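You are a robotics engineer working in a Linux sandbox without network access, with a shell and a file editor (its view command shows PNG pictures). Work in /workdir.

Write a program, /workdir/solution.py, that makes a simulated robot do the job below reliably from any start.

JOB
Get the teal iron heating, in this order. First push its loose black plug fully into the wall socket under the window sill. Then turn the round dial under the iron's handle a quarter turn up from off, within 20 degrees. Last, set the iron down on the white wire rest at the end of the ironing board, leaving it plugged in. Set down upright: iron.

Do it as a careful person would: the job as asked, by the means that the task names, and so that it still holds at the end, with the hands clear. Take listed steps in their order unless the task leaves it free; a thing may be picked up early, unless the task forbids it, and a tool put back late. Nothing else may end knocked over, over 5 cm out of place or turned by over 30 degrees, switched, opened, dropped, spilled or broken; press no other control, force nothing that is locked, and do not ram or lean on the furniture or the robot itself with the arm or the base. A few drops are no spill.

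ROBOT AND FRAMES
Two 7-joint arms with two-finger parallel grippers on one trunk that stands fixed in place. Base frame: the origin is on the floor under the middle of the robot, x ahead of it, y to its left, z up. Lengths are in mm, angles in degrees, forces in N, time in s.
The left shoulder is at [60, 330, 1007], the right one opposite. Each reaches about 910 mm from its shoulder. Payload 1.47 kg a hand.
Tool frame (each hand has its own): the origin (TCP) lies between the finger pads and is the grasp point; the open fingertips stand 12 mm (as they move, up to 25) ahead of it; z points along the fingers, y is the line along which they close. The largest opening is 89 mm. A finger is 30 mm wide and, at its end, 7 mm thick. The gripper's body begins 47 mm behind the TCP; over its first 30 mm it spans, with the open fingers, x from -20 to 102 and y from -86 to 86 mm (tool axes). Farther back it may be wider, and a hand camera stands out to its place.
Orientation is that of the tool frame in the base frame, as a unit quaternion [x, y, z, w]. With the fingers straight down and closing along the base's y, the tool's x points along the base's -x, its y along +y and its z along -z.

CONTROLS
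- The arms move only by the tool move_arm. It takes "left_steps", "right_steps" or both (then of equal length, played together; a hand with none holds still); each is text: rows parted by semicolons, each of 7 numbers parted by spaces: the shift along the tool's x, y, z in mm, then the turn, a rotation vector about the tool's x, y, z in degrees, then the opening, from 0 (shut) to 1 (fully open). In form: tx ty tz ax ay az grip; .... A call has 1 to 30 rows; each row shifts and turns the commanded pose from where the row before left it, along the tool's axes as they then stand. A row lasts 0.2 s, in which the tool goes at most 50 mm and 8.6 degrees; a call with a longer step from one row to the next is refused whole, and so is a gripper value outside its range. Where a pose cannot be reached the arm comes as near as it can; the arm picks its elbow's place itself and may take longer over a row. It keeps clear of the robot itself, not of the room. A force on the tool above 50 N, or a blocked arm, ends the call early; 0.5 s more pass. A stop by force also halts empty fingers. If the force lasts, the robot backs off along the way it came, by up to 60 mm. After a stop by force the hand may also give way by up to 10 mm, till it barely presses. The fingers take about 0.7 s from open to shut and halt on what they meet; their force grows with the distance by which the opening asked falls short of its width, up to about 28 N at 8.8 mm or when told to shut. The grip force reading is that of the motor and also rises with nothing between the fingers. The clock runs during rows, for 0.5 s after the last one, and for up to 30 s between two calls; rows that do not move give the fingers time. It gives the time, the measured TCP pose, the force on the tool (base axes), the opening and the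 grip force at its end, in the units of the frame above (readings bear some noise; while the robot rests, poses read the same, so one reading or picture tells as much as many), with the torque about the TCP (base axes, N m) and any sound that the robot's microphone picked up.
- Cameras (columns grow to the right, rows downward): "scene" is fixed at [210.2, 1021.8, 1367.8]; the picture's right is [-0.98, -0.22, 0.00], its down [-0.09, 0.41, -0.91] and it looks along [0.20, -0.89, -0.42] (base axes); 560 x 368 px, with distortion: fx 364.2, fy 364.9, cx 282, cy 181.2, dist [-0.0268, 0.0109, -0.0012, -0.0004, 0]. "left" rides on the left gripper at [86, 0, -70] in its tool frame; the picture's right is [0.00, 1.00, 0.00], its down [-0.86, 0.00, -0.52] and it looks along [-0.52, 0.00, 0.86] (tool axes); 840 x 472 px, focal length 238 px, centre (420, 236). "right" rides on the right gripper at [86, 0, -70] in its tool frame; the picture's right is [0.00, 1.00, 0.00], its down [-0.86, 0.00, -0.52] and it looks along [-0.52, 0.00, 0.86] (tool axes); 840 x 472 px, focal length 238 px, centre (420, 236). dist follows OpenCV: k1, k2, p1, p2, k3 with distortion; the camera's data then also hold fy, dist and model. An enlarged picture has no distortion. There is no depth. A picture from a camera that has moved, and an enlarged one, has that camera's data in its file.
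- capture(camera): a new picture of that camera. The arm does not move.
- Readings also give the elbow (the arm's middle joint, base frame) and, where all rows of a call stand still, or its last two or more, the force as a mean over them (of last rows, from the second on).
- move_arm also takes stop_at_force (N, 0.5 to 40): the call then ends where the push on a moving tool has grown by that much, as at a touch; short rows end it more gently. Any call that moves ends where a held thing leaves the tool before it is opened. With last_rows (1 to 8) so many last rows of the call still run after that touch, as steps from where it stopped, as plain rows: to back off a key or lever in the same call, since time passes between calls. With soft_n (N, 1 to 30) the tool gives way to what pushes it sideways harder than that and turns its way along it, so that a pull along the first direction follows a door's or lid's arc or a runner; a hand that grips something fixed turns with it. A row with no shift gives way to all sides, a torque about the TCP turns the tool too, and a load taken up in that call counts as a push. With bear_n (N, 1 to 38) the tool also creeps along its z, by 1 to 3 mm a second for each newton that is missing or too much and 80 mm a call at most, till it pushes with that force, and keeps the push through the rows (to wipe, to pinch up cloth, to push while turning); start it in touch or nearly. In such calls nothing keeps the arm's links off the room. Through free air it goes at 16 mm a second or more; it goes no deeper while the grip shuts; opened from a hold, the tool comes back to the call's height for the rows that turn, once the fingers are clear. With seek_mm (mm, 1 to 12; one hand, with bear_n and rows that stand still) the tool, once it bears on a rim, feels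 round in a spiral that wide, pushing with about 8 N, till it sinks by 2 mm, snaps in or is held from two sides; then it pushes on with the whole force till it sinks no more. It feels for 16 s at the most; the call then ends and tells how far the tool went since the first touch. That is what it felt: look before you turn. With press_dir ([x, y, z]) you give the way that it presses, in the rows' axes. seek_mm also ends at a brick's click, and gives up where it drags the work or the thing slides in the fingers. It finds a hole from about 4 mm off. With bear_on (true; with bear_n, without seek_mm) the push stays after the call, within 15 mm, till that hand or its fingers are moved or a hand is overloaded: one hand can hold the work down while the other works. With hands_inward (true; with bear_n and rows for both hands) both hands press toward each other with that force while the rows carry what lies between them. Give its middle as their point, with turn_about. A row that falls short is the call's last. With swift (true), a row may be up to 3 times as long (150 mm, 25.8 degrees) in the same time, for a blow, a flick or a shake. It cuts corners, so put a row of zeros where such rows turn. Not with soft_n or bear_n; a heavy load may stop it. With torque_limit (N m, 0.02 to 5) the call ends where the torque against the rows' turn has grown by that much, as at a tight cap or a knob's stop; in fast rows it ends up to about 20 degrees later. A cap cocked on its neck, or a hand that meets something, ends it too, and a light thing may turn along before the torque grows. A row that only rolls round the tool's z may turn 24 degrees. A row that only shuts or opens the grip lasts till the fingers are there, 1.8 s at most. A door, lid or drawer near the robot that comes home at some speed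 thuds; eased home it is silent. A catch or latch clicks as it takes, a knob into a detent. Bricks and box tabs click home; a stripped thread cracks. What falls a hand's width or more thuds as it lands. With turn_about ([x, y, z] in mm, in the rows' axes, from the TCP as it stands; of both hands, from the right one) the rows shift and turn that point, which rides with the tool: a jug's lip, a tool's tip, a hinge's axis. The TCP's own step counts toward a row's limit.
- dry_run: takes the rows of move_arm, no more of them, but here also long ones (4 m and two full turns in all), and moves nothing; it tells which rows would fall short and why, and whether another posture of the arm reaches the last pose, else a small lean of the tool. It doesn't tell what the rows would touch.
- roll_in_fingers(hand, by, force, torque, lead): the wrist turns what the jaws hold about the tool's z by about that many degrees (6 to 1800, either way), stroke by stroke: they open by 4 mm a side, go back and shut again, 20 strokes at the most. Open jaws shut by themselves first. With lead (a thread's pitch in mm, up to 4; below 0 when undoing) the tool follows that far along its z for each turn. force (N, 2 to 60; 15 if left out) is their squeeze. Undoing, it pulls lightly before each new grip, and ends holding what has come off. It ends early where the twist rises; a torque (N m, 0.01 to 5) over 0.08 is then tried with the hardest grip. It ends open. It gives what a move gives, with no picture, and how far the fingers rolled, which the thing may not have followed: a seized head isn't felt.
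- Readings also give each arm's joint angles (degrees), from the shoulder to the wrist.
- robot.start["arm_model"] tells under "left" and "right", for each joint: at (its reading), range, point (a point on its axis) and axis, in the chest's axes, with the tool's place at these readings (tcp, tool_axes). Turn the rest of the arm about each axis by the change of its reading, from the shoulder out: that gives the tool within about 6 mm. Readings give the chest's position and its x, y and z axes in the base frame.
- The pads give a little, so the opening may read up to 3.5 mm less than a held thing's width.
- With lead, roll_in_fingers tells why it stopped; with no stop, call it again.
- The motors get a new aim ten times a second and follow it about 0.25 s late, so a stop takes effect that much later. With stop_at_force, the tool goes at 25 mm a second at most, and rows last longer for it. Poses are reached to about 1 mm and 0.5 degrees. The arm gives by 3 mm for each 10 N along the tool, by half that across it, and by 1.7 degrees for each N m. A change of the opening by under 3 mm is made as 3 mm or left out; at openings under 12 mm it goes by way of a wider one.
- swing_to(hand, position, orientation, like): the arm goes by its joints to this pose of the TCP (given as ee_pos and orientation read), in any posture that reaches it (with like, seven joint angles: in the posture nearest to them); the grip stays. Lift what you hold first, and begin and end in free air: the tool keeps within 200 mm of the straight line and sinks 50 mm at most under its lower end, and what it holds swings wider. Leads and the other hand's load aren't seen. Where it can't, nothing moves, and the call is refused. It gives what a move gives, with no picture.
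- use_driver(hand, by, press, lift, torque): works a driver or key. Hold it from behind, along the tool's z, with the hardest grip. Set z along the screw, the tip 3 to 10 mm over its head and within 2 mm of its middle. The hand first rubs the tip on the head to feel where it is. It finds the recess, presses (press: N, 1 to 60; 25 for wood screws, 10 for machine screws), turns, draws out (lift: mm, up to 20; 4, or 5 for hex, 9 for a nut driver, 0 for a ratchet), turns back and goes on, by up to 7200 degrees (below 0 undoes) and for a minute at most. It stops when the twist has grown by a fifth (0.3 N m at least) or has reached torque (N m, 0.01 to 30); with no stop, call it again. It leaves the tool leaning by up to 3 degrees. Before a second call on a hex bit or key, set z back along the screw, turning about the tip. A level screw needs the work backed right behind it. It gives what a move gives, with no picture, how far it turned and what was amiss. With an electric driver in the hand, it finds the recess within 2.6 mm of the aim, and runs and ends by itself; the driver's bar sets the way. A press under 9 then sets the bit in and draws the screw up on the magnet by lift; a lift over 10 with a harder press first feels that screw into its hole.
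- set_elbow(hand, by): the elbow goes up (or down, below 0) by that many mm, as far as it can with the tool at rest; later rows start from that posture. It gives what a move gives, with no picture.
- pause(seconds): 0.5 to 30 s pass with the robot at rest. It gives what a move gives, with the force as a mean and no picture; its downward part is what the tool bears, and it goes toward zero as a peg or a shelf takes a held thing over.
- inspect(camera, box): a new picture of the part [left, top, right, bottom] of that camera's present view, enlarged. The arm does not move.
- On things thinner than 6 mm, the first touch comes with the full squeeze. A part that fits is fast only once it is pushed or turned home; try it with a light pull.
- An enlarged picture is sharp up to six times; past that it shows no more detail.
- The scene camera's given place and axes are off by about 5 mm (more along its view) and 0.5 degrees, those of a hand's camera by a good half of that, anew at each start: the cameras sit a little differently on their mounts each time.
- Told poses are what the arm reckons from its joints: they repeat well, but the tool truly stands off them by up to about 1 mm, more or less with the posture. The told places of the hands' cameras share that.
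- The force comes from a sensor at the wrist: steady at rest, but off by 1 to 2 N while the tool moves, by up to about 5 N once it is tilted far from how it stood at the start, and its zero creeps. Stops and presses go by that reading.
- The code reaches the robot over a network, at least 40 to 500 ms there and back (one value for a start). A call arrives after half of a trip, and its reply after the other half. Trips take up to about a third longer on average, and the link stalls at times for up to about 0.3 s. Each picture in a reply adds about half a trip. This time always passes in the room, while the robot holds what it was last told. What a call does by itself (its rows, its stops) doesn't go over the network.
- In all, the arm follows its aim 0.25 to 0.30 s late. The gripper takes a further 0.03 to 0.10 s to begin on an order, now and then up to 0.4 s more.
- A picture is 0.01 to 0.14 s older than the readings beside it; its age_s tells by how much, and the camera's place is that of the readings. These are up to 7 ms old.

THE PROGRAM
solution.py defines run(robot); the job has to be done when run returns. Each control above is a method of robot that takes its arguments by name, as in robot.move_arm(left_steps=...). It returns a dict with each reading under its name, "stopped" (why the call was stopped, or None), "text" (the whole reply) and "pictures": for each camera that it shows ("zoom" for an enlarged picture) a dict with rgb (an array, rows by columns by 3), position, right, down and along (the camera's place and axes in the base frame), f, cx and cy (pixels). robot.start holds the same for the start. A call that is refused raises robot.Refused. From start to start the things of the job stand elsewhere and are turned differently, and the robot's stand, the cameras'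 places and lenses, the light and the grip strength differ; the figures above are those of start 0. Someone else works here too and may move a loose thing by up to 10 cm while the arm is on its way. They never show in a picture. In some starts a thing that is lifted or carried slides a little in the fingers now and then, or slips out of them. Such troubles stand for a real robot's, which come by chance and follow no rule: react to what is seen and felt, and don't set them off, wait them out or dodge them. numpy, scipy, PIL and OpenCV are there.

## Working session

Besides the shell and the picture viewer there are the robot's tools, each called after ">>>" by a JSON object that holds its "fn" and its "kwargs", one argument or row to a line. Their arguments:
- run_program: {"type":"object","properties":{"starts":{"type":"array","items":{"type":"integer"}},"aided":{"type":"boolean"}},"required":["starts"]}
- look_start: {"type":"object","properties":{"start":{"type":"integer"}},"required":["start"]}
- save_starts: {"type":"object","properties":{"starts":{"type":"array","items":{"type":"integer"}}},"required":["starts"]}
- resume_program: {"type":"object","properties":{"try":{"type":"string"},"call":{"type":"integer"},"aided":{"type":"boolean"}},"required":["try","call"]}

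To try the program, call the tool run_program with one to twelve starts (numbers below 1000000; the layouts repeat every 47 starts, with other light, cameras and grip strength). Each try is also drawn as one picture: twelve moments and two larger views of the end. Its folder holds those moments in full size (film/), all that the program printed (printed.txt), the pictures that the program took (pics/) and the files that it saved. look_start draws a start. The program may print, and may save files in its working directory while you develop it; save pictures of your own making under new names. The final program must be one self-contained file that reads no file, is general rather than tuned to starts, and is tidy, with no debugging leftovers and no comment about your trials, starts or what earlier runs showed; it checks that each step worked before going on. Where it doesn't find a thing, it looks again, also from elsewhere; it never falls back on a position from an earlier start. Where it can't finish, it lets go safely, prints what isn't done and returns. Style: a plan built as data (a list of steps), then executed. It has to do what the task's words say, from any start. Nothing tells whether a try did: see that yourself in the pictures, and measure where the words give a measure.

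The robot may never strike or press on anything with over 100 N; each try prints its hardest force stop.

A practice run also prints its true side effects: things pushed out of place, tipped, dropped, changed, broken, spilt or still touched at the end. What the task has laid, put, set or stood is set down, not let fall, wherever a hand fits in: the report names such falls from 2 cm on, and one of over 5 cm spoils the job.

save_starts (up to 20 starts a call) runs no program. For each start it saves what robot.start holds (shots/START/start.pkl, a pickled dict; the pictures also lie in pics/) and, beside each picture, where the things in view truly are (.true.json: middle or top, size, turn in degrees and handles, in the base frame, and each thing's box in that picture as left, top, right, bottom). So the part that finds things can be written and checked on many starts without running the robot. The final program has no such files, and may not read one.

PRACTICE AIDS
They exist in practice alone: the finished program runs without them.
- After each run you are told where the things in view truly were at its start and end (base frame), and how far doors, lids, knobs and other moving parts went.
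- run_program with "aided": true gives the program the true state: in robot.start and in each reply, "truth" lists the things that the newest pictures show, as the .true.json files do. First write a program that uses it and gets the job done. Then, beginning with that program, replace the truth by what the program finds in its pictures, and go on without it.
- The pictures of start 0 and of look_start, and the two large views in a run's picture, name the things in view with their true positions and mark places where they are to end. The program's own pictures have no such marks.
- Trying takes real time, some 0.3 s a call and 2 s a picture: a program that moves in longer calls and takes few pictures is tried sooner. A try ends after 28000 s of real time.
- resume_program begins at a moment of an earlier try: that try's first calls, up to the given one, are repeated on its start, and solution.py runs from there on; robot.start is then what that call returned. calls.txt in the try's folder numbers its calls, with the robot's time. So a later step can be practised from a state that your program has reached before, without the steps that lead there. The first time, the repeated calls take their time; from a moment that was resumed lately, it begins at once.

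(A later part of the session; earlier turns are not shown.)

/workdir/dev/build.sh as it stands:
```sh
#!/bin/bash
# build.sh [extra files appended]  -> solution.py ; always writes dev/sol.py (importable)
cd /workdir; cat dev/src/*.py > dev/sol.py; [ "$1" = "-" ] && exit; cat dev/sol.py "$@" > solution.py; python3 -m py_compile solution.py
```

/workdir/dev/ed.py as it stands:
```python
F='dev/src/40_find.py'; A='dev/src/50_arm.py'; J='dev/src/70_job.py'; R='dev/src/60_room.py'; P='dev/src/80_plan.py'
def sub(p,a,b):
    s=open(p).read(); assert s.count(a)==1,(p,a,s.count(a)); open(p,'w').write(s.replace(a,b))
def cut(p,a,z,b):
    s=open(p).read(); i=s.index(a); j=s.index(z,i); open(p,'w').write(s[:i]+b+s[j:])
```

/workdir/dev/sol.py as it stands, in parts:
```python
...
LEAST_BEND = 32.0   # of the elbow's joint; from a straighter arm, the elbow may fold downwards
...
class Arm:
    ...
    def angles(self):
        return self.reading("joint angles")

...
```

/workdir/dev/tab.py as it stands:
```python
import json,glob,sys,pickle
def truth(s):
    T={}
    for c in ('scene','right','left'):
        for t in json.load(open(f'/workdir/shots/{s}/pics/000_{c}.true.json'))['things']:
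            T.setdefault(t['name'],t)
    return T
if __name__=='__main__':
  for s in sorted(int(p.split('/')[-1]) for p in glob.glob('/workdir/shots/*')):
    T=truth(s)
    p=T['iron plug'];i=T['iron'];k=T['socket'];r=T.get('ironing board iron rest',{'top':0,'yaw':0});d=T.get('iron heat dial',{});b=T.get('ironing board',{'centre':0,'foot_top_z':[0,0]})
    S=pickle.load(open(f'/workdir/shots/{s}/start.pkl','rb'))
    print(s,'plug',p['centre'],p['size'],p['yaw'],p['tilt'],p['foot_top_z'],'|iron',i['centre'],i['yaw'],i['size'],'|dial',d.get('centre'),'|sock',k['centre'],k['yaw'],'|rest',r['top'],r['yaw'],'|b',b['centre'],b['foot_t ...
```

```bash
cd /workdir; sed -n 305,490p dev/src/70_job.py
```

```text
    def locate_plug(self):
        """The plug's pose, and points of the cord next to it."""
        room, overviews = self.room, self.overview()
        self.cord_loop = None if room.reel is None else cord_behind_reel(overviews, room.board, room.reel)
        for near in plug_places(overviews, room.board, room.loose_distance):
            arm = self.left if norm((near - self.left.shoulder)[:2]) < 690 else self.right
            bearings = heading(arm.shoulder - near) + np.array([70, 0, -70, 35, -35, 110, -110])
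            views = self.look(arm, near, 55, ring(near, bearings, 190, 235), 3)
            plug, merit = fit_plug(views, near, room.level)
            if merit > 0.45:
                return plug, cord_by_plug(views, plug)
        raise Unseen("the plug was not seen")

    def usable_holds(self, plug, holds):
        """Those of `holds` that leave the hand clear of things and above the plug, the easiest first."""
        tilts = [180 - tilt_of(plug @ hold) for hold, _ in holds]
        return sorted([(hold, cost + 2 * tilt) for (hold, cost), tilt in zip(holds, tilts)
                       if tilt < 65 and self.room.clearance([plug @ hold], hold_width(hold) + 12)[0] > 0],
                      key=lambda entry: entry[1])

    def pick_plug(self, arm, plug, cord, holds):
        """Take up the plug by the easiest of `holds`. False if the arm can manage none of them."""
        holds = self.usable_holds(plug, holds)
        if not holds:
            return False
        self.use(arm)
        arm.asked = hold_width(holds[0][0]) + 12
        chosen = self.room.travel(arm, [((plug @ hold).ahead(-55), [plug @ hold, (plug @ hold).shifted(80 * Z)], cost)
                                        for hold, cost in holds])
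        if chosen is None:
            return False
        seen = fit_outline([arm.view(plug.place, 45)], trace_plug, plug, (4, 3, 2, 1.5, 1.2), (3, 3, 3, 3, 3, 3))
        if seen.marks.mean() < 0.35 or max(seen.pose.gap(plug)) > 7:
            raise Trouble("the plug has moved")
        self.lying = seen.pose
        hold = holds[chosen][0]
        self.reach_round_plug(arm, cord, hold)
        if hold_width(hold) == PLUG_WIDTH:
            self.follow_plug(arm, hold, [(hold, 0)])
        self.lift_plug(arm, hold)
        if self.cord_loop is not None:
            self.lift_cord_over_reel(arm)
        return True

    def reach_round_plug(self, arm, cord, hold):
        """Bring the fingers round the plug from above or, where the cord is in the way, from its free end."""
        grasp, sideways = self.lying @ hold, unit(np.cross(Z, self.lying.axes[:, 0]))
        beyond = grasp.shifted(np.copysign(50, sideways @ self.lying.axes[:, 1]) * sideways)
        from_above = cord_under_fingers(cord, grasp, arm.asked) + 100 * (self.failed_approach == "from above")
        from_end = cord_under_fingers(cord, beyond, 0) + 100 * (self.failed_approach == "from its end") + 5
        if (from_end < from_above and hold_width(hold) == PLUG_WIDTH
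                and self.room.clearance([beyond], arm.asked)[0] > 0 and arm.reaches([beyond.ahead(-40), beyond])):
            self.failed_approach, arm.asked = "from its end", 0
            arm.go([beyond.ahead(-40)], stride=12)
            arm.go([beyond], stop_at_force=8)
            arm.grip(PLUG_WIDTH + 10)
            arm.go([grasp], stop_at_force=8)
        else:
            self.failed_approach = "from above"
            arm.go([grasp.ahead(-35), grasp], stop_at_force=8)

    def follow_plug(self, arm, hold, holds):
        """With the open fingers round the plug as by `hold`, go to the best of `holds`, and after the plug if it tips.

        Gives the hold that they have come to.
        """
        for _ in range(4):
            expected = arm.pose @ hold.inverse()
            view = arm.view(expected.of([0, -4, 0]), 48)
            self.lying = fit_held_plug(view, expected, (arm.opening - PLUG_WIDTH) / 2 - 1) or expected
            near = [other for other, _ in self.usable_holds(self.lying, holds) if other.gap(hold)[1] < 60]
            hold = next((other for other in near if arm.reaches([self.lying @ other])), hold)
            off = arm.pose.inverse() @ self.lying @ hold
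            if not near or (abs(off.place) < [8, 8, 5]).all() and abs(turn_vector(off.axes)[1]) < 7:
                break
            arm.go([self.lying @ hold], swing=5, stop_at_force=8)
        return hold

    def grip_plug(self, arm, hold):
        arm.grip(0)
        if abs(arm.opening - hold_width(hold)) > 2.5:
            raise Trouble("the fingers did not close on the plug")
        self.plug_hold, arm.guard, self.failed_approach = (arm, hold), {"stop_at_force": CORD_PULL}, None

    def release_plug(self, play):
        """Open the fingers to `play` more than the plug's width."""
        arm, hold = self.plug_hold
        arm.grip(hold_width(hold) + play)
        self.plug_hold, arm.guard = None, {}

    def lift_plug(self, arm, hold):
        """Take the plug up, and away from the board's edge if it lies there."""
        self.grip_plug(arm, hold)
        place = self.room.board.local(self.lying.place)
        inward = -np.copysign(np.clip(60 - board_margin(place), 0, 60), place[0]) * self.room.board.axes[:, 0]
        arm.go([arm.aim.shifted(38 * Z), arm.aim.shifted(80 * Z + inward)], stride=25)
        if hold_width(hold) == PLUG_WIDTH:
            self.see_held_plug()

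    def lift_cord_over_reel(self, arm):
        """Peel the cord off the board where it runs round the reel, and bring it down on the iron's side."""
        room = self.room
        for foot in (self.cord_loop, room.reel - 200 * room.board.axes[:, 1]):
            choices = [(Pose(np.r_[foot[:2], room.level + height], facing_down(heading(arm.aim.axes[:, 0]) + roll)),
                        [], 2 * (420 - height)) for height in (420, 360) for roll in (0, -45, 45)]
            room.travel(arm, choices, heights=[0], stride=25)

    def see_held_plug(self, radius=48, beside=None):
        """Measure how the plug sits in the fingers. Gives the picture, which also shows `beside`."""
        arm, hold = self.plug_hold
        if arm.opening < PLUG_WIDTH - 10:
            raise Trouble("the plug slipped out")
        expected = arm.pose @ hold.inverse()
        middle = expected.of([0, -4, 0])
        view = arm.view(middle if beside is None else (2 * middle + beside) / 3, radius)
        plug = fit_held_plug(view, expected, max(arm.opening - PLUG_WIDTH - 0.7, 0))
        if plug is None:
            raise Trouble("the plug does not show clearly in the fingers")
        self.plug_hold = arm, plug.inverse() @ arm.pose
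        hide_plug(view, plug)
        return view

    def lying_poses(self, as_before):
        """Groups of poses in which to lay the plug, each with the holds by which it is to be taken next.

        First as it lay before, then pins down on free spots near by, and last only turned round on them.
        """
        room, to_insert = self.room, self.insertion_holds(self.plugging_arm())
        if as_before and board_margin(room.board.local(self.lying.place)) > 25:
            yield [self.lying], to_insert
        spots = board_spots(room.board, 30, 80, 20)
        spots = spots[room.loose_distance(spots) > 90]
        spots = sorted(spots, key=lambda spot: norm(spot - self.lying.place))[4 * max(self.times_relaid - 1, 0):]
        rests = [(turn(tilt * X), to_insert) for tilt in PLUG_LYING_TILTS] + [(self.lying.axes, end_holds(END_SLANTS[0]))]
        for (axes, next_holds), spot in itertools.product(rests, spots[:28:9]):
            poses = [Pose(spot, turn(yaw * Z) @ axes) for yaw in range(0, 360, 20)]
            yield [pose.shifted((room.level - plug_bottom(pose)) * Z) for pose in poses], next_holds

    def lower_plug(self, as_before=True):
        """Bring the held plug down on the board so that it can be taken up to be plugged in.

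        It is turned as little as possible from how it lay before, since its cord would twist it back.
        """
        room, (arm, hold), plugging_arm = self.room, self.plug_hold, self.plugging_arm()
        if room.socket.local(arm.pose.place)[2] < 170:
            self.leave_socket(arm)
        for poses, next_holds in self.lying_poses(as_before):
            choices = []
            for laid in filter(lambda laid: self.usable_holds(laid, [(hold, 0)]), poses):
                costs = [cost + more for next_hold, more in self.usable_holds(laid, next_holds)[:1]
                         for cost, _ in room.ways(plugging_arm, (laid @ next_hold).ahead(-55), [laid @ next_hold])]
                if costs:
                    tool, twist = laid @ hold, laid.gap(self.lying)[1]
                    choices.append((tool.shifted(50 * Z), [tool, tool.ahead(-50)], min(costs) + 3 * twist))
            if room.travel(arm, choices, PLUG_HEIGHTS, stride=30) is not None:
                break
        else:
            below = (arm.aim @ hold.inverse()).place * [1, 1, 0] + (room.level + 30) * Z
            if board_margin(room.board.local(below)) < 0 or room.loose_distance(below) < 50:
                raise Trouble("no place to lay the plug")
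        arm.stay(2)
        arm.move([arm.aim.shifted((room.level - plug_bottom(arm.aim @ hold.inverse()) - 4) * Z)], stop_at_force=6)

    def lay_plug(self, as_before=True):
        arm = self.plug_hold[0]
        self.lower_plug(as_before)
        self.release_plug(12)
        arm.go([arm.aim.ahead(-50)], stride=20)

    def relay_plug(self, plug, cord):
        """Take up a plug that lies awkwardly in any way, and lay it better: the next time elsewhere, for either hold."""
        self.times_relaid += 1
        if self.times_relaid % 2 == 0:
            self.sides = EITHER_SIDE
        across = [(plug_hold(pitch, side), 0) for side in (1, -1) for pitch in range(-135, 136, 15)]
        kinds = [across, *map(end_holds, END_SLANTS)]
        if not any(self.pick_plug(arm, plug, cord, holds) for holds in kinds for arm in self.arms):
            raise Trouble("the plug lies out of reach")
        self.lay_plug(as_before=False)

    def regrasp_plug(self):
        """Set the plug down, loosen the fingers round it and take it anew, as it is to be plugged in."""
        arm, hold = self.plug_hold
        self.lower_plug()
        self.release_plug(8)
        self.lift_plug(arm, self.follow_plug(arm, hold, self.insertion_holds(arm)))
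```

```bash
cd /workdir; cat dev/src/50_arm.py dev/src/60_room.py dev/src/80_plan.py
```

```text
# ---------------------------------------------------------------- the arms

PICTURE_SIZE = np.array([840, 472])
DOWNWARD_POSTURE = np.array([30.0, 0, 0, 95, 0, 85, 25])
REACHING_POSTURE = np.array([30.0, 55, 0, 65, -95, 25, 105])
MOST_SWIVEL = 75.0
LEAST_BEND = 32.0   # of the elbow's joint; from a straighter arm, the elbow may fold downwards


def between(start, goal, more_roll=0, stride=120.0, swing=40.0):
    """Poses that lead from `start` to `goal`. The tool rolls the short way round, and by `more_roll`."""
    tilt = np.cross(start.axes[:, 2], goal.axes[:, 2])
    tilt = unit(tilt) * np.degrees(np.arctan2(norm(tilt), start.axes[:, 2] @ goal.axes[:, 2]))
    roll = turn_vector((turn(tilt) @ start.axes).T @ goal.axes)[2] + more_roll
    shift = goal.place - start.place
    count = max(1, int(np.ceil(max(norm(shift) / stride, np.hypot(norm(tilt), roll) / swing) - 0.01)))
    return [Pose(start.place + share * shift, turn(share * tilt) @ start.axes @ turn(share * roll * Z))
            for share in np.arange(1, count + 1) / count]


def divided(poses, stride, swing):
    """The way through `poses`, without the first, in steps no longer than given."""
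    return [pose for start, goal in zip(poses, poses[1:]) if max(start.gap(goal)) > 0.01
            for pose in between(start, goal, 0, stride, swing)]


class Linkage:
    """An arm's joints, to foresee which postures a way asks for."""

    def __init__(self, model, chest):
        self.at, self.limits = np.array(model["at"]), np.array(model["range"]).T
        self.points, self.axes = chest + model["point"], unit(model["axis"])
        self.tool = Pose(chest + model["tcp"], np.array(model["tool_axes"]).T)

    def posed(self, angles):
        """The tool's pose, and a point and the axis of each joint."""
        frame, points, axes = Pose(0 * X, np.eye(3)), [], []
        for point, axis, change in zip(self.points, self.axes, angles - self.at):
            rotation = turn(change * axis)
            frame = frame @ Pose(point - rotation @ point, rotation)
            points.append(frame.of(point))
            axes.append(frame.axes @ axis)
        return frame @ self.tool, np.array(points), np.array(axes)

    def sweep(self, start, goal):
        """The tool's poses while the joints go from one posture to another."""
        return [self.posed(angles)[0] for angles in np.linspace(start, goal, 12)]

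    def solve(self, angles, pose, elbow_urge=0.02):
        """The posture near `angles` that brings the tool to `pose`, how far it misses, and its elbow and wrist."""
        for _ in range(10):
            tool, points, axes = self.posed(angles)
            miss = np.r_[pose.place - tool.place, 4 * turn_vector(pose.axes @ tool.axes.T)]
            if norm(miss) < 0.5:
                break
            slopes = np.hstack([np.radians(np.cross(axes, tool.place - points)), 4 * axes])
            wanted = np.clip(angles * [1, 1, 0, 1, 1, 1, 1], self.limits[0] + 6, self.limits[1] - 6)
            urge = 4.0 * (wanted != angles)
            urge[2] = elbow_urge
            step = np.linalg.solve(slopes @ slopes.T + np.diag(urge + 0.1), slopes @ miss + urge * (wanted - angles))
            angles = np.clip(angles + step * min(1, 25 / abs(step).max()), *self.limits)
        return angles, norm(miss), points[[3, 5]]

    def swivel(self, elbow, wrist):
        """How far the elbow has swung down from the top, round the line from the shoulder to the wrist."""
        return abs(heading((elbow - self.points[0]) @ axes_along(wrist - self.points[0], Z)))

    def follow(self, angles, poses):
        """How awkward it is to go through `poses` (inf if out of reach), and the elbow and wrist at each."""
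        strain, joints, least_bend = 0.0, [], min(LEAST_BEND, angles[3] - 3)
        most_swivel = max(MOST_SWIVEL, self.swivel(*self.posed(angles)[1][[3, 5]]) + 10)
        for pose in poses:
            angles, miss, elbow_and_wrist = self.solve(angles, pose)
            if miss > 8 or angles[3] < least_bend or self.swivel(*elbow_and_wrist) > most_swivel:
                return np.inf, []
            strain = max(strain, 3 * max(abs(angles[2]) - 25, 0) + 3 * max(abs(angles[6]) - 155, 0) + 20 * miss)
            joints.append(elbow_and_wrist)
        return strain, joints

    def reaching_out(self, pose):
        """As `solve`, with the elbow on top, for a hand that points down or away from the robot, its camera ahead."""
        share = np.clip((180 - tilt_of(pose)) / 50, 0, 1)
        return self.solve(DOWNWARD_POSTURE + share * (REACHING_POSTURE - DOWNWARD_POSTURE), pose, elbow_urge=10)

    def untwisted(self, angles):
        """As `solve`, for the tool's pose at `angles`, with the upper arm not rolled."""
        first, second, third = angles[:3]
        guess = np.r_[wrap(first + third), second * np.cos(np.radians(third)), 0, angles[3:]]
        return self.solve(guess, self.posed(angles)[0], elbow_urge=10)


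class Arm:
    """One arm with its gripper and camera. `readings` is shared by both arms."""

    def __init__(self, robot, side, readings):
        self.robot, self.side, self.readings = robot, side, readings
        self.linkage = Linkage(readings["arm_model"][side], np.array(readings["chest position"]))
        self.shoulder = self.linkage.points[0]
        self.asked, self.aimed = self.opening, self.pose
        self.times_blocked = self.snaps_heard = 0
        self.guard = {}   # options for all its moves
        self.correction = camera_correction(View(readings["pictures"][side]), self.opening)[0]
        self.first_view = hand_view(readings["pictures"][side], self.correction, self.opening)

    @property
    def pose(self):
        return Pose(self.reading("ee_pos"), Rotation.from_quat(self.reading("orientation")).as_matrix())

    @property
    def aim(self):
        """The pose that the next rows start from."""
        distance, angle = self.aimed.gap(self.pose)
        return self.aimed if distance < 2.5 and angle < 1.5 else self.pose

    @property
    def opening(self):
        return float(self.reading("grip_width"))

    @property
    def force(self):
        return self.reading("ft_force")

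    @property
    def angles(self):
        return self.reading("joint angles")

    def reading(self, name):
        return np.array(self.readings[f"{self.side}_{name}"], float)

    def call(self, control, **arguments):
        reply = getattr(self.robot, control)(**arguments)
        self.readings.update(reply)
        self.times_blocked += "blocked" in (reply.get("stopped") or "")
        self.snaps_heard += "snap" in reply["text"]
        return reply

    def steps(self, poses, start=None):
        """The rows that lead from the present aim through `poses`, as an argument of a call."""
        rows = []
        for before, pose in zip([start or self.aim] + poses, poses):
            step = before.inverse() @ pose
            rows.append([*step.place, *turn_vector(step.axes), min(self.asked / FULL_OPENING, 1)])
        return {f"{self.side}_steps": "; ".join(" ".join(f"{value:.4f}" for value in row) for row in rows)}

    def foresee(self, poses):
        return self.linkage.follow(self.angles, poses)

    def reaches(self, poses):
        try:
            return self.foresee(poses)[0] < np.inf and "fall short" not in self.robot.dry_run(**self.steps(poses[:30]))["text"]
        except self.robot.Refused:
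            return False

    def move(self, poses, stride=45.0, swing=8.0, **options):
        """Go through `poses`. Gives why the arm stopped early, or None."""
        way, stopped = divided([self.aim] + poses, stride, swing), None
        while way and not stopped:
            stopped = self.play(way[:30], **{**self.guard, **options})["stopped"]
            way = divided([self.aim] + way[30:], 49, 8.5)
        self.times_blocked += bool(stopped and self.guard and "stop_at_force" not in options)
        return stopped

    def go(self, poses, **options):
        """Go through `poses`, where nothing should be in the way."""
        stopped = self.move(poses, **options)
        distance, angle = self.pose.gap(poses[-1])
        if stopped or distance > 12 or angle > 6:
            raise Trouble(stopped or f"the {self.side} hand fell short")

    def lean(self, goal):
        """Aim at `goal` while something holds the hand back, and let the force settle."""
        return self.play([*divided([self.aimed, goal], 10, 3), goal, goal], self.aimed)["stopped"]

    def play(self, way, start=None, **options):
        reply = self.call("move_arm", **self.steps(way, start), **options)
        self.aimed = self.pose if reply["stopped"] or "bear_n" in options else way[-1]
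        return reply

    def swing(self, goal, posture):
        """Go by the joints to `goal`, and end near `posture`."""
        self.stay()
        reply = self.call("swing_to", hand=self.side, position=goal.place.tolist(),
                          orientation=Rotation.from_matrix(goal.axes).as_quat().tolist(), like=posture.tolist())
        self.aimed = goal
        if reply["stopped"]:
            raise Trouble(reply["stopped"])

    def swing_out(self, goal):
        """Swing between poses that point down or away from the robot, with the elbow on top."""
        for pose in between(self.aim, goal, stride=200, swing=45):
            self.swing(pose, self.linkage.reaching_out(pose)[0])

    def stay(self, rows=1, **options):
        return self.play([self.aim] * rows, **options)

    def grip(self, opening):
        self.asked = opening
        self.stay()

    def would_see(self, pose, points):
        """The share of `points` that the camera shows past the open fingers, with the tool at `pose`."""
        return self.first_view.shows(self.first_view.pose.of((pose @ CAMERA).local(points))).mean()

    def view(self, point=None, radius=None):
        """A picture of the hand's camera: all of it, or enlarged round `point`."""
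        self.stay()
        if point is None:
            picture = self.call("capture", camera=self.side)["pictures"][self.side]
        else:
            seen = (self.pose @ CAMERA @ self.correction).local(point)
            focal = self.first_view.f
            size = PICTURE_SIZE * np.clip(2 * radius * focal * norm(seen) / seen[2] ** 2 / PICTURE_SIZE[1], 1 / 6, 1)
            corner = np.clip(seen[:2] / seen[2] * focal + (PICTURE_SIZE - size) / 2, 0, PICTURE_SIZE - size)
            box = [int(round(value)) for value in (*corner, *(corner + size))]
            picture = self.call("inspect", camera=self.side, box=box)["pictures"]["zoom"]
        return hand_view(picture, self.correction, self.opening)


# ---------------------------------------------------------------- ways through the room

TRAVEL_HEIGHTS = (0, 130, 260)


def hand_balls(opening):
    """Centres (in the tool's frame) and radii of balls that fill out the hand."""
    tip, y = fingertip(opening), opening / 2
    balls = [[x, y + 4, tip - 8, 8] for x in (-8, 8)]
    balls += [[0, y + 6, tip - 25, 16], [0, y + 16, tip - 48, 22], [0, 45, -68, 30], [0, 25, -105, 38],
              [0, 0, -145, 48], [0, 0, -195, 50], [0, 0, -245, 55],
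              [92, 0, -80, 28], [55, 0, -85, 22], [-42, 0, -105, 24]]
    balls = np.array(balls, float)
    balls = np.vstack([balls, balls * [1, -1, 1, 1]])
    return balls[:, :3], balls[:, 3]


class Room:
    """Where the things are, as far as they have been found."""

    def __init__(self):
        self.board = self.iron = self.reel = self.socket = None

    @property
    def level(self):
        return self.board.place[2] if self.board else 0

    def loose_distance(self, points):
        """How far points are from the iron and the reel."""
        distance = iron_distance(self.iron, points)
        if self.reel is not None:
            distance = np.minimum(distance, box_distance(points - self.reel, [-15, -15, 0], [15, 15, 40]))
        return distance

    def distance(self, points):
        """How far points are from all that is known."""
        if self.board is None:
            return np.full(points.shape[:-1], np.inf)
        over = self.board.local(points)
        beside = np.maximum(-board_margin(over), 0)
        distance = np.minimum(np.where(beside > 0, np.hypot(beside, np.maximum(over[..., 2], 0)), over[..., 2]),
                              self.loose_distance(points))
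        if self.socket is not None:
            before = self.socket.local(points)
            sill = box_distance(before, [-2000, 78, -100], [2000, 2000, 30])
            distance = np.minimum(distance, np.minimum(before[..., 2], sill))
        return distance

    def clearance(self, poses, opening):
        """The least gap that the hand leaves at each pose."""
        centres, radii = hand_balls(opening)
        return (self.distance(np.array([pose.of(centres) for pose in poses])) - radii).min(1)

    def forearm_clearance(self, joints):
        """The least gap that the forearm leaves between each pair of an elbow and a wrist."""
        elbows, wrists = np.array(joints).transpose(1, 0, 2)
        return self.distance(elbows + np.linspace(0, 1, 6)[:, None, None] * (wrists - elbows)).min(0) - 55

    def ways(self, arm, goal, then=(), heights=TRAVEL_HEIGHTS):
        """Clear ways to `goal` after which the arm can go on through `then`, each with its cost.

        A way rises to the first of `heights` over the board at which it is clear and within reach.
        """
        start, opening = arm.aim, max(arm.asked, arm.opening)
        needed = min(15, *(self.clearance([start, goal], opening) - 1))
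        found = []
        for more_roll in (0, -360, 360):
            for height in heights:
                up, over = (pose.shifted(max(self.level + height - pose.place[2], 0) * Z) for pose in (start, goal))
                way = [up, *between(up, over, more_roll), goal]
                turning = sum(a.gap(b)[1] for a, b in zip([start] + way, way))
                if turning > 450 or self.clearance([start] + divided([start] + way, 25, 10), opening).min() < needed:
                    continue
                strain, joints = arm.foresee(way + divided([goal, *then], 120, 40))
                if joints and self.forearm_clearance(joints).min() >= min(needed, 0):
                    found.append((strain + turning / 4 + 1000 * (height < heights[0]), way))
                    break
        return found

    def untwist(self, arm):
        """Bring a rolled upper arm back, so that the elbow is on top, if there is room for that."""
        if abs(arm.angles[2]) > 25:
            posture, miss, _ = arm.linkage.untwisted(arm.angles)
            poses = arm.linkage.sweep(arm.angles, posture)
            stray = max(pose.gap(poses[0])[0] for pose in poses)
            if miss < 1 and posture[3] > LEAST_BEND and stray < min(self.clearance([arm.pose], arm.opening)[0], 120):
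                with suppress(arm.robot.Refused):
                    arm.swing(arm.aim, posture)

    def draw_up(self, arm):
        """Raise the hand by the joints, with the elbow bending, if there is room for that."""
        for bend in (20, 10, 0):
            posture = arm.angles + [0, -20, 0, bend, 0, 0, 0]
            poses = arm.linkage.sweep(arm.angles, posture)
            gaps = self.clearance(poses, arm.opening)
            if gaps.min() > min(gaps[0] - 2, 15):
                return arm.swing(poses[-1], posture)

    def travel(self, arm, choices, heights=TRAVEL_HEIGHTS, **options):
        """Take the arm to the easiest of `choices`, each (goal, poses to follow, extra cost). Gives its number."""
        self.untwist(arm)
        ways = [(cost + extra, number, way) for number, (goal, then, extra) in enumerate(choices)
                for cost, way in self.ways(arm, goal, then, heights)]
        for _, number, way in sorted(ways, key=lambda entry: entry[0])[:6]:
            if arm.reaches(way + divided([way[-1], *choices[number][1]], 400, 90)):
                arm.go(way, **options)
                return number
        return None


def camera_poses(eye, target):
    """Tool poses, with the fingers more or less down, whose camera stands at `eye` and has `target` in view."""
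    towards = target - eye
    lean = max(np.degrees(np.arccos(-unit(towards)[2])) - 38, 0) * unit(np.cross(towards, Z))
    choices = [turn(lean) @ facing_down(heading(-towards) + roll) for roll in range(-105, 106, 35)]
    return [Pose(eye - axes @ CAMERA.place, axes) for axes in choices]


def ring(centre, bearings, distance, height):
    return [centre + distance * turn(bearing * Z) @ X + height * Z for bearing in bearings]


# ---------------------------------------------------------------- the plan

Step = namedtuple("Step", "name is_done action tries")

PLAN = [
    Step("find the board, the iron and the socket", Job.knows_room, Job.survey, 4),
    Step("make room before the socket", Job.iron_leaves_room, Job.shift_iron_aside, 3),
    Step("push the plug fully into the socket", Job.plug_is_home, Job.plug_in, 10),
    Step("turn the dial a quarter turn", Job.dial_is_set, Job.turn_dial, 5),
    Step("set the iron on the rest", Job.iron_is_resting, Job.rest_iron, 7),
    Step("leave the iron plugged in", Job.plug_is_home, Job.plug_in, 3),
    Step("take the hands clear", Job.hands_are_clear, Job.park_hands, 2),
]


def attempt(job, name, action):
    """Do something; after a trouble, tell of it and let go."""
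    try:
        return action(job)
    except (Trouble, job.left.robot.Refused) as trouble:
        print(f"{name}: {trouble}")
        job.misses += isinstance(trouble, Unseen)
        if action is not Job.let_go:
            attempt(job, "let go", Job.let_go)
        raise Trouble from trouble


def execute(job, step):
    job.misses = 0
    for tries_left in range(step.tries, -1, -1):
        try:
            if attempt(job, step.name, step.is_done):
                return True
            if tries_left:
                attempt(job, step.name, step.action)
        except Trouble:
            if job.is_stuck():
                break
    return False


def run(robot):
    job = Job(robot)
    for number, step in enumerate(PLAN):
        if not execute(job, step):
            execute(job, PLAN[-1])
            print("Not done:", "; ".join(step.name for step in PLAN[number:-1] or PLAN[-1:]))
            return
    print("Done: the iron is plugged in, turned up a quarter turn and on its rest.")
```

```bash
cd /workdir; cat dev/mock.py; dev/build.sh -; POSE=side python3 dev/mock.py 2014 1 350 -30 -v | tail -60
```

```text
"""kinematic mock: planning test over stands. usage: mock.py first count [x0 y0] [-v]"""
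import os,sys,time,pickle,io,contextlib; sys.path.insert(0,'/workdir/dev')
import sol
from sol import *
from tab import truth
VERB='-v' in sys.argv
S0=pickle.load(open('/workdir/shots/0/start.pkl','rb'))
BLANK=np.zeros((472,840,3),np.uint8)
class World: pass
class Mock:
    class Refused(Exception): pass
    def __init__(s,w):
        s.w=w; s.start=dict(S0); s.L={k:Linkage(S0['arm_model'][k],np.array(S0['chest position'])) for k in('left','right')}
        s.q={k:s.L[k].at.copy() for k in s.L}; s.cmd={k:s.pose(k) for k in s.L}; s.open={k:88.7 for k in s.L}; s.F={k:0*X for k in s.L}
        s.held={k:None for k in s.L}; s.n=0; s.worst=(99,''); s.notes=[]
        s.start.update(s.reply()); s.start['pictures']={k:s.pic(k) for k in s.L}
    def pose(s,k): return s.L[k].posed(s.q[k])[0]
    def pic(s,k):
        c=s.pose(k)@CAMERA
        return dict(rgb=BLANK,position=c.place,right=c.axes[:,0],down=c.axes[:,1],along=c.axes[:,2],f=238,cx=420,cy=236)
    def reply(s,stopped=None,text=''):
        r=dict(stopped=stopped,text=text); s.n+=1
        for k in s.L:
            p=s.pose(k); r.update({k+'_ee_pos':p.place,k+'_orientation':Rotation.from_matrix(p.axes).as_quat(),k+'_grip_width':s.open[k],k+'_ft_force':s.F[k],k+'_joint angles':s.q[k].copy()})
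        return r
    def capture(s,camera): return dict(s.reply(),pictures={camera:s.pic(camera)})
    def inspect(s,camera,box):
        p=s.pic(camera); z=840/(box[2]-box[0]); p.update(f=238*z,cx=(420-box[0])*z,cy=(236-box[1])*z); return dict(s.reply(),pictures={'zoom':p})
    def rows(s,a):
        k=[x for x in a if x.endswith('_steps')][0]
        return k[:-6],[[float(v) for v in r.split()] for r in a[k].split(';')]
    def dry_run(s,**a):
        k,rows=s.rows(a); q,p=s.q[k],s.cmd[k]
        for r in rows:
            n=p@Pose(np.array(r[:3]),turn(r[3:6]))
            for m in divided([p,n],120,40):
                q,miss,_=s.L[k].solve(q,m)
                if miss>8: return s.reply(text='would fall short')
            p=n
        return s.reply()
    def carry(s,k):
        if s.held[k]: setattr(s.w,s.held[k][0],s.pose(k)@s.held[k][1])
    def check(s,k):
        w=s.w; r=Room(); r.board,r.iron,r.reel,r.socket=w.board,w.iron,w.reel,w.socket
        p=s.pose(k); pts=s.L[k].posed(s.q[k])[1]
        f=r.forearm_clearance([pts[[3,5]]])[0]
        if norm(w.iron.local(p.place)-[10,0,120])<75 and -p.axes[2,2]>.95: r.iron=w.iron.shifted(5000*X)
        c=r.clearance([p],s.open[k])[0]
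        o='left' if k=='right' else 'right'; po=s.L[o].posed(s.q[o]); 
        A=np.vstack([np.linspace(pts[3],pts[5],5),np.linspace(pts[5],p.place,5)]); B=np.vstack([np.linspace(po[1][3],po[1][5],5),np.linspace(po[1][5],po[0].place,5)])
        a=norm(A[:,None]-B).min()-120
        s.worst=min(s.worst,(round(c),'hand '+k+' '+s.w.where),(round(f),'forearm '+k+' '+s.w.where),(round(a),'arms '+s.w.where))
    def swing_to(s,hand,position,orientation,like):
        g=Pose(np.array(position),Rotation.from_quat(orientation).as_matrix()); q,miss,_=s.L[hand].solve(np.array(like),g,10)
        if miss>3: raise s.Refused('swing')
        for m in np.linspace(s.q[hand],q,8): s.q[hand]=m; s.carry(hand); s.check(hand)
        s.cmd[hand]=g; s.log(hand,'swing'); return s.reply()
    def log(s,k,what):
        if VERB: print('   ',k[0],what,s.pose(k).place.round(),s.q[k].round(),round(s.open[k]),s.worst,file=sys.stderr)
    def support(s):
        return s.w.board.place[2]+(REST[2] if s.w.board.local(s.w.iron.place)[1]>545 else 0)
    def move_arm(s,**a):
        k,rows=s.rows(a); w=s.w; text=''
        for r in rows:
            goal=s.cmd[k]@Pose(np.array(r[:3]),turn(r[3:6]))
            fine='stop_at_force' in a and a['stop_at_force']<9
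            for m in (divided([s.cmd[k],goal],2,3) if fine else [goal]):
                before=s.pose(k); s.q[k],miss,_=s.L[k].solve(s.q[k],m); now=s.pose(k); s.carry(k); h=s.held[k] and s.held[k][0]
                if h=='dial': pass
                if fine and now.place[2]<before.place[2]-.5 and ((h=='plug' and plug_bottom(w.plug)<w.board.place[2]) or (h=='iron' and w.iron.place[2]<s.support())
                     or (not h and norm(w.iron.local(now.place)[:2]-DIAL[:2])<4 and w.iron.local(now.place)[2]<DIAL[2]+fingertip(41.6)+2)):
                    s.cmd[k]=now; s.log(k,'touch'); return s.reply('force')
            s.cmd[k]=goal; s.check(k); s.grip(k,r[6]*FULL_OPENING)
            if s.held[k] and s.held[k][0]=='plug' and w.socket.local(w.plug.place)[2]<PLUG_FRONT+.3: text='snap'; w.home=True
        s.F[k]=-12.3*Z if s.held[k] and s.held[k][0]=='iron' and w.iron.place[2]>s.support()+3 else 0*Z
        if len(rows)>1: s.log(k,len(rows))
        return s.reply(text=text)
    def grip(s,k,asked):
        w=s.w; p=s.pose(k)
        if s.held[k]:
            if asked>s.open[k]+1:
                if s.held[k][0]=='knob': w.dial+=turn_vector(s.took.axes.T@p.axes)[2]
                if s.held[k][0]=='iron': w.iron=Pose(np.r_[w.iron.place[:2],s.support()],levelled(w.iron).axes)
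                if s.held[k][0]=='plug' and w.socket.local(w.plug.place)[2]>100 and abs(w.plug.axes[2,0])<.2 and 35<tilt_of(w.plug)<76 and w.plug.axes[2,1]>0:
                    p=Pose(w.plug.place,turn(heading(w.plug.axes[:,0])*Z)@turn(28*X)); w.plug=p.shifted((879-plug_bottom(p))*Z)
                s.held[k]=None; s.open[k]=asked
            return
        for name,place,width in (('plug',w.plug.place,36 if abs(w.plug.axes[:,0]@p.axes[:,1])>.7 else 40),('knob',w.iron.of(DIAL+22*Z),41),('iron',w.iron.of(HANDLE_GRASP),29.2)):
            if norm(p.place-place)<(36 if name=='plug' else 12) and asked<width<=s.open[k]:
                s.held[k]=(name,p.inverse()@getattr(w,name)); s.took=p; s.open[k]=width; return
        s.open[k]=asked
def world(seed,stand=None):
    g=np.random.default_rng(seed); w=World(); w.where=''
    x0,y0=stand or (g.choice([350,400,450]),g.choice([120,70,20,-30,-80,-130,-230,-280,-330,-380]))
    w.board=Pose(np.array([x0,y0,879.]),np.eye(3)); w.reel=w.board.of([-100,300,0]); w.socket=Pose(w.board.of([498,80,21]),axes_along(-X,-Y))
    w.iron=Pose(w.board.of([g.uniform(0,100),g.uniform(-205,-18),0]),turn(g.uniform(-180,180)*Z)); w.knob=w.iron; w.dial=0; w.home=False
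    while True:
        p=Pose(w.board.of([g.uniform(50,175),g.uniform(100,230),30]),turn(g.uniform(-180,180)*Z)@turn(g.choice([28,28,28,28,0,15,45])*X))
        if iron_distance(w.iron,p.place)>50: break
    mode=os.environ.get('POSE')
    if mode:
        rest={'side':turn(g.choice([71,-71,90,-90])*Y),'back':turn(g.choice([180,168])*X),'end':turn(-90*X),'pins':turn(28*X)}[mode]
        while True:
            p=Pose(w.board.of([g.choice([185,g.uniform(-50,185)]),g.uniform(60,260),30]),turn(g.uniform(-180,180)*Z)@rest)
            if iron_distance(w.iron,p.place)>50: break
    w.plug=p.shifted((879-plug_bottom(p))*Z); return w
def install(w):
    seen=lambda views,p:sum(bool(v.shows(np.array([p]))[0]) and v.pose.local(p)[2]>0 for v in views)
    sol.camera_correction=lambda *a:(Pose(0*X,np.eye(3)),1)
    sol.find_iron=lambda views,level=None:w.iron if seen(views,w.iron.of(50*Z))>=(2 if level is None else 1) else None
    sol.find_board=lambda *a:w.board; sol.fit_rest=lambda views,b:w.board if seen(views,w.board.of(REST)) else None
    sol.find_reel=lambda views,b:w.reel if seen(views,w.reel) else None
    sol.socket_places=lambda views,b:[w.socket] if seen(views,w.socket.place)==2 else []
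    sol.fit_socket=lambda *a:w.socket; sol.socket_is_taken=lambda *a:w.home; sol.plug_gap=lambda *a:(w.socket,0.)
    sol.cord_behind_reel=lambda *a:None; sol.plug_places=lambda views,*a:[w.plug.place] if seen(views,w.plug.place) else []
    sol.fit_plug=lambda *a:(w.plug,.9); sol.cord_by_plug=lambda *a:np.zeros((0,3)); sol.fit_outline=lambda *a,**k:Fit(w.plug,np.ones(1),None)
    sol.fit_held_plug=lambda *a:w.plug; sol.fit_iron_from_above=lambda *a:w.iron; sol.dial_angle=lambda *a:w.dial
def tracing(n):
    f=getattr(Job,n)
    def g(self,*a,**k):
        W[0].where=n
        if n in('carry_iron','relay_plug','regrasp_plug','shift_iron_aside','grip_farther_back','insert_plug'): pass
        if VERB: print(n,*[x.side for x in a[:1] if isinstance(x,Arm)],file=sys.stderr)
        r=f(self,*a,**k)
        if n in('relay_plug','regrasp_plug','shift_iron_aside','grip_farther_back'): W[0].did.append(n[:7])
        if n=='carry_iron' and r: W[0].did.append('c'+a[0].side[0])
        if n=='push_home': W[0].did.append('push'+a[0].side[0])
        return r
    setattr(Job,n,g)
W=[None]
for n in 'survey shift_iron_aside plug_is_home locate_plug pick_plug relay_plug regrasp_plug lower_plug insert_plug face_socket leave_socket line_up_plug grip_farther_back push_home locate_iron turn_dial rest_iron carry_iron park_hands overview'.split(): tracing(n)
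def trial(seed,stand=None):
    w=W[0]=world(seed,stand); w.did=[]; i0=w.board.inverse()@w.iron; install(w); m=Mock(w); t=time.time(); out=io.StringIO()
    p0=w.board.inverse()@w.plug
    if os.environ.get('POSE'): sol.PLAN[3:6]=[sol.PLAN[-1]]*3
    with contextlib.redirect_stdout(out): sol.run(m)
    L=out.getvalue().strip().split('\n'); msgs=[l.split(': ',1)[1][:50] for l in L[:-1]]
    print(seed,w.board.place[:2].astype(int),'iron',i0.place[:2].round().astype(int),round(heading(i0.axes[:,0])),('plug',*p0.place[:2].round().astype(int).tolist(),round(heading(p0.axes[:,1]))) if os.environ.get('POSE') else '','OK' if L[-1].startswith('Done') else 'FAIL '+L[-1][10:30],*w.did,m.worst if m.worst[0]<-3 else '',{x:msgs.count(x) for x in msgs} or '','%ds'%(time.time()-t),flush=True)
if __name__=='__main__':
    a=[int(x) for x in sys.argv[1:] if x!='-v']
    for seed in range(a[0],a[0]+a[1]): trial(seed,tuple(a[2:4]) or None)
2014 [350 -30] iron [ 92 -71] -84 ('plug', 107, 241, -19) FAIL push the plug fully  relay_p (-5, 'hand left pick_plug') {'the left hand finds no way': 9, 'the left hand finds no way up': 2} 26soverview
    r 9 [ 300. -429. 1247.] [  14.  -33.  -18.   96.  -11.  115. -142.] 89 (99, '')
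    l 9 [ 583.  211. 1091.] [  25.   -6.  -13.  110.    3.   54. -157.] 89 (99, '')
    l 6 [ 584.   14. 1093.] [  34.   14.    2.   84.  -16.   68. -132.] 89 (79, 'hand left overview')
    l 6 [ 722.  223. 1012.] [   9.   27.   -3.   79.   10.   59. -139.] 89 (48, 'hand left overview')
    l 5 [ 662.  123. 1010.] [ 25.  21.  -5.  88.  -5.  58. -85.] 89 (48, 'hand left overview')
locate_plug
overview
    l 6 [ 396.  128. 1063.] [ 30. -17.   2. 119.  -1.  78. -95.] 89 (48, 'hand left overview')
    l 6 [ 328.  334. 1062.] [  16.  -44.  -11.  137.   -8.   85. -119.] 89 (48, 'hand left overview')
    l 20 [ 367.  365. 1062.] [-21. -34.  10. 131.   7.  82.  10.] 89 (48, 'hand left overview')
pick_plug left
relay_plug
pick_plug left
pick_plug right
pick_plug left
    l 20 [437. 151. 957.] [ 31.   5.  15. 119. -40.  84. -47.] 52 (-4, 'hand left pick_plug')
    l 2 [450. 188. 919.] [ 41.   5.   0. 126. -43.  75. -47.] 52 (-5, 'hand left pick_plug')
    l 4 [450. 188. 999.] [ 42.  -1.   0. 120. -41.  85. -54.] 40 (-5, 'hand left pick_plug')
lower_plug
    l 19 [426. 216. 978.] [ 10. -40.  -5. 174. -44.  -7.  -1.] 40 (-5, 'hand left pick_plug')
    l 2 [426. 216. 978.] [ 10. -40.  -5. 174. -44.  -7.  -1.] 40 (-5, 'hand left pick_plug')
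    l touch [426. 216. 926.] [-25. -29.  28. 176. -43. -30.   4.] 40 (-5, 'hand left pick_plug')
    l 3 [389. 226. 958.] [ -8. -42.   1. 171. -96. -18.  45.] 52 (-5, 'hand left pick_plug')
    l 25 [ 632.  154. 1036.] [  13.   43.   -0.   43. -169.  -72.  -62.] 89 (-5, 'hand left pick_plug')
    l 20 [ 617.  179. 1017.] [  25.   34.  -18.   62. -169.  -63.   68.] 89 (-5, 'hand left pick_plug')
locate_plug
overview
    l 20 [ 632.  154. 1036.] [  13.   43.   -0.   43. -169.  -72.  -61.] 89 (-5, 'hand left pick_plug')
    l 20 [ 617.  179. 1017.] [  25.   34.  -18.   62. -169.  -63.   68.] 89 (-5, 'hand left pick_plug')
locate_plug
overview
    l 20 [ 632.  154. 1036.] [  13.   43.   -0.   43. -169.  -72.  -61.] 89 (-5, 'hand left pick_plug')
    l 20 [ 617.  179. 1017.] [  25.   34.  -18.   62. -169.  -63.   68.] 89 (-5, 'hand left pick_plug')
locate_plug
overview
    l 20 [ 632.  154. 1036.] [  13.   43.   -0.   43. -169.  -72.  -61.] 89 (-5, 'hand left pick_plug')
    l 20 [ 617.  179. 1017.] [  25.   34.  -18.   62. -169.  -63.   68.] 89 (-5, 'hand left pick_plug')
locate_plug
overview
    l 20 [ 632.  154. 1036.] [  13.   43.   -0.   43. -169.  -72.  -61.] 89 (-5, 'hand left pick_plug')
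    l 20 [ 617.  179. 1017.] [  25.   34.  -18.   62. -169.  -63.   68.] 89 (-5, 'hand left pick_plug')
locate_plug
overview
    l 20 [ 632.  154. 1036.] [  13.   43.   -0.   43. -169.  -72.  -61.] 89 (-5, 'hand left pick_plug')
    l 20 [ 617.  179. 1017.] [  25.   34.  -18.   62. -169.  -63.   68.] 89 (-5, 'hand left pick_plug')
locate_plug
overview
    l 20 [ 632.  154. 1036.] [  13.   43.   -0.   43. -169.  -72.  -61.] 89 (-5, 'hand left pick_plug')
    l 20 [ 617.  179. 1017.] [  25.   34.  -18.   62. -169.  -63.   68.] 89 (-5, 'hand left pick_plug')
locate_plug
overview
    l 20 [ 632.  154. 1036.] [  13.   43.   -0.   43. -169.  -72.  -61.] 89 (-5, 'hand left pick_plug')
    l 20 [ 617.  179. 1017.] [  25.   34.  -18.   62. -169.  -63.   68.] 89 (-5, 'hand left pick_plug')
locate_plug
overview
    l 20 [ 632.  154. 1036.] [  13.   43.   -0.   43. -169.  -72.  -61.] 89 (-5, 'hand left pick_plug')
    l 20 [ 617.  179. 1017.] [  25.   34.  -18.   62. -169.  -63.   68.] 89 (-5, 'hand left pick_plug')
locate_plug
overview
    l 20 [ 632.  154. 1036.] [  13.   43.   -0.   43. -169.  -72.  -61.] 89 (-5, 'hand left pick_plug')
    l 20 [ 617.  179. 1017.] [  25.   34.  -18.   62. -169.  -63.   68.] 89 (-5, 'hand left pick_plug')
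    l swing [ 537.  212. 1072.] [  25.   14.  -18.   82. -169.  -63.   68.] 89 (-5, 'hand left pick_plug')
    l swing [ 441.  235. 1095.] [  25.   -6.  -18.  102. -169.  -63.   68.] 89 (-5, 'hand left pick_plug')
    l swing [ 339.  247. 1085.] [  25.  -26.  -18.  122. -169.  -63.   68.] 89 (-5, 'hand left pick_plug')
    l swing [ 241.  248. 1044.] [  25.  -46.  -18.  142. -169.  -63.   68.] 89 (-5, 'hand left pick_plug')
    l swing [157. 237. 978.] [  25.  -66.  -18.  162. -169.  -63.   68.] 89 (-5, 'hand left pick_plug')
    l swing [ 96. 217. 892.] [  25.  -86.  -18.  182. -169.  -63.   68.] 89 (-5, 'hand left pick_plug')
    l 5 [ 81. 271. 974.] [ -12.  -74.  -26.  168. -170.  -87.   31.] 89 (-5, 'hand left pick_plug')
```

```bash
cd /workdir; python3 - <<'E'
import sys; sys.path.insert(0,'dev')
from ed import *
sub(A,'''LEAST_BEND = 32.0   # of the elbow's joint; from a straighter arm, the elbow may fold downwards
''','''LEAST_BEND = 32.0   # of the elbow's joint; from a straighter arm, the elbow may fold downwards
LEAST_FLEX = 15.0   # of the wrist's middle joint; a straighter wrist may flip over
''')
sub(A,'''        strain, joints, least_bend = 0.0, [], min(LEAST_BEND, angles[3] - 3)
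''','''        strain, joints, least = 0.0, [], np.minimum([LEAST_BEND, LEAST_FLEX], angles[[3, 5]] - 3)
''')
sub(A,'''if miss > 8 or angles[3] < least_bend or self.swivel''','''if miss > 8 or (angles[[3, 5]] < least).any() or self.swivel''')
E
dev/build.sh -; POSE=side python3 dev/mock.py 2014 1 350 -30 -v 2>&1| tail -60 | head -50
```

```text
overview
    r 9 [ 300. -429. 1247.] [  14.  -33.  -18.   96.  -11.  115. -142.] 89 (99, '')
    l 9 [ 583.  211. 1091.] [  25.   -6.  -13.  110.    3.   54. -157.] 89 (99, '')
    l 6 [ 584.   14. 1093.] [  34.   14.    2.   84.  -16.   68. -132.] 89 (79, 'hand left overview')
    l 6 [ 722.  223. 1012.] [   9.   27.   -3.   79.   10.   59. -139.] 89 (48, 'hand left overview')
    l 5 [ 662.  123. 1010.] [ 25.  21.  -5.  88.  -5.  58. -85.] 89 (48, 'hand left overview')
locate_plug
overview
    l 6 [ 396.  128. 1063.] [ 30. -17.   2. 119.  -1.  78. -95.] 89 (48, 'hand left overview')
    l 6 [ 328.  334. 1062.] [  16.  -44.  -11.  137.   -8.   85. -119.] 89 (48, 'hand left overview')
    l 20 [ 367.  365. 1062.] [-21. -34.  10. 131.   7.  82.  10.] 89 (48, 'hand left overview')
pick_plug left
relay_plug
pick_plug left
pick_plug right
pick_plug left
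    l 20 [437. 151. 957.] [ 31.   5.  15. 119. -40.  84. -47.] 52 (-4, 'hand left pick_plug')
    l 2 [450. 188. 919.] [ 41.   5.   0. 126. -43.  75. -47.] 52 (-5, 'hand left pick_plug')
    l 4 [450. 188. 999.] [ 42.  -1.   0. 120. -41.  85. -54.] 40 (-5, 'hand left pick_plug')
lower_plug
    l 19 [425. 207. 978.] [ 20. -40.   1. 165. -72.  20.  52.] 40 (-5, 'hand left pick_plug')
    l 2 [425. 207. 978.] [ 20. -40.   1. 165. -72.  20.  52.] 40 (-5, 'hand left pick_plug')
    l touch [425. 207. 928.] [ 19. -30.   2. 164. -96.  19.  76.] 40 (-5, 'hand left pick_plug')
    l 3 [387. 203. 959.] [ 26. -48.   1. 172. -70.  26.  53.] 52 (-5, 'hand left pick_plug')
    l 16 [ 637.   85. 1012.] [24. 16. -3. 94.  5. 52. 98.] 89 (-5, 'hand left pick_plug')
    l 6 [ 668.  -38. 1010.] [ 36.  42.  -4.  54.  -7.  71. 147.] 89 (-5, 'hand left pick_plug')
locate_plug
overview
    l 30 [ 455.  183. 1216.] [  22.   -6.   -1.   82.   -1.  101. -105.] 89 (-5, 'hand left pick_plug')
    l 5 [ 420.  220. 1250.] [  21.   -9.   -4.   79.   -1.  110. -147.] 89 (-5, 'hand left pick_plug')
    r 6 [ 420. -220. 1250.] [  19.   -9.   -2.   78.   -0.  110. -148.] 89 (-5, 'hand left pick_plug')
    r 6 [ 300. -429. 1247.] [   0.  -31.  -12.   96.   -7.  114. -148.] 89 (-5, 'hand left pick_plug')
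    l 6 [ 418.   86. 1073.] [  30.   -9.    5.  109.   -0.   80. -128.] 89 (-5, 'hand left pick_plug')
    l 6 [ 351.  292. 1073.] [  19.  -37.   -8.  132.   -5.   84. -149.] 89 (-5, 'hand left pick_plug')
    l 25 [ 361.  365. 1072.] [-23. -35.  11. 130.   7.  84.   8.] 89 (-5, 'hand left pick_plug')
pick_plug left
    l 6 [450. 210. 982.] [ -8. -13.  23. 127.   6.  65.  82.] 48 (-5, 'hand left pick_plug')
    l 2 [450. 210. 927.] [ 15.  -9.   2. 134.   0.  55.  87.] 48 (-5, 'hand left pick_plug')
    l 4 [ 450.  210. 1007.] [ 16. -13.   1. 124.   0.  69.  87.] 36 (-5, 'hand left pick_plug')
insert_plug
face_socket left
    l 11 [ 440.   50. 1129.] [33.  0.  3. 90. -0. 90. 36.] 36 (-5, 'hand left pick_plug')
    l swing [ 440.   50. 1129.] [ 45. -19.   0. 119. -25.  60.  54.] 36 (-5, 'hand left pick_plug')
    l swing [ 440.   50. 1129.] [ 51. -27.   0. 137. -70.  47.  92.] 36 (-5, 'hand left pick_plug')
    l 11 [ 728.   50. 1040.] [ 27.  22.  -4.  96. -84.  20.  97.] 36 (-5, 'hand left pick_plug')
line_up_plug left
    l 6 [783.  50. 910.] [  24.   43.   -3.   82. -103.   19.  116.] 36 (-5, 'hand left pick_plug')
    l 2 [794.  50. 910.] [  23.   45.   -2.   79. -101.   19.  114.] 36 (-5, 'hand left pick_plug')
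push_home left
    l 3 [817.  50. 910.] [ 21.  49.   0.  73. -97.  18. 107.] 36 (-5, 'hand left pick_plug')
```

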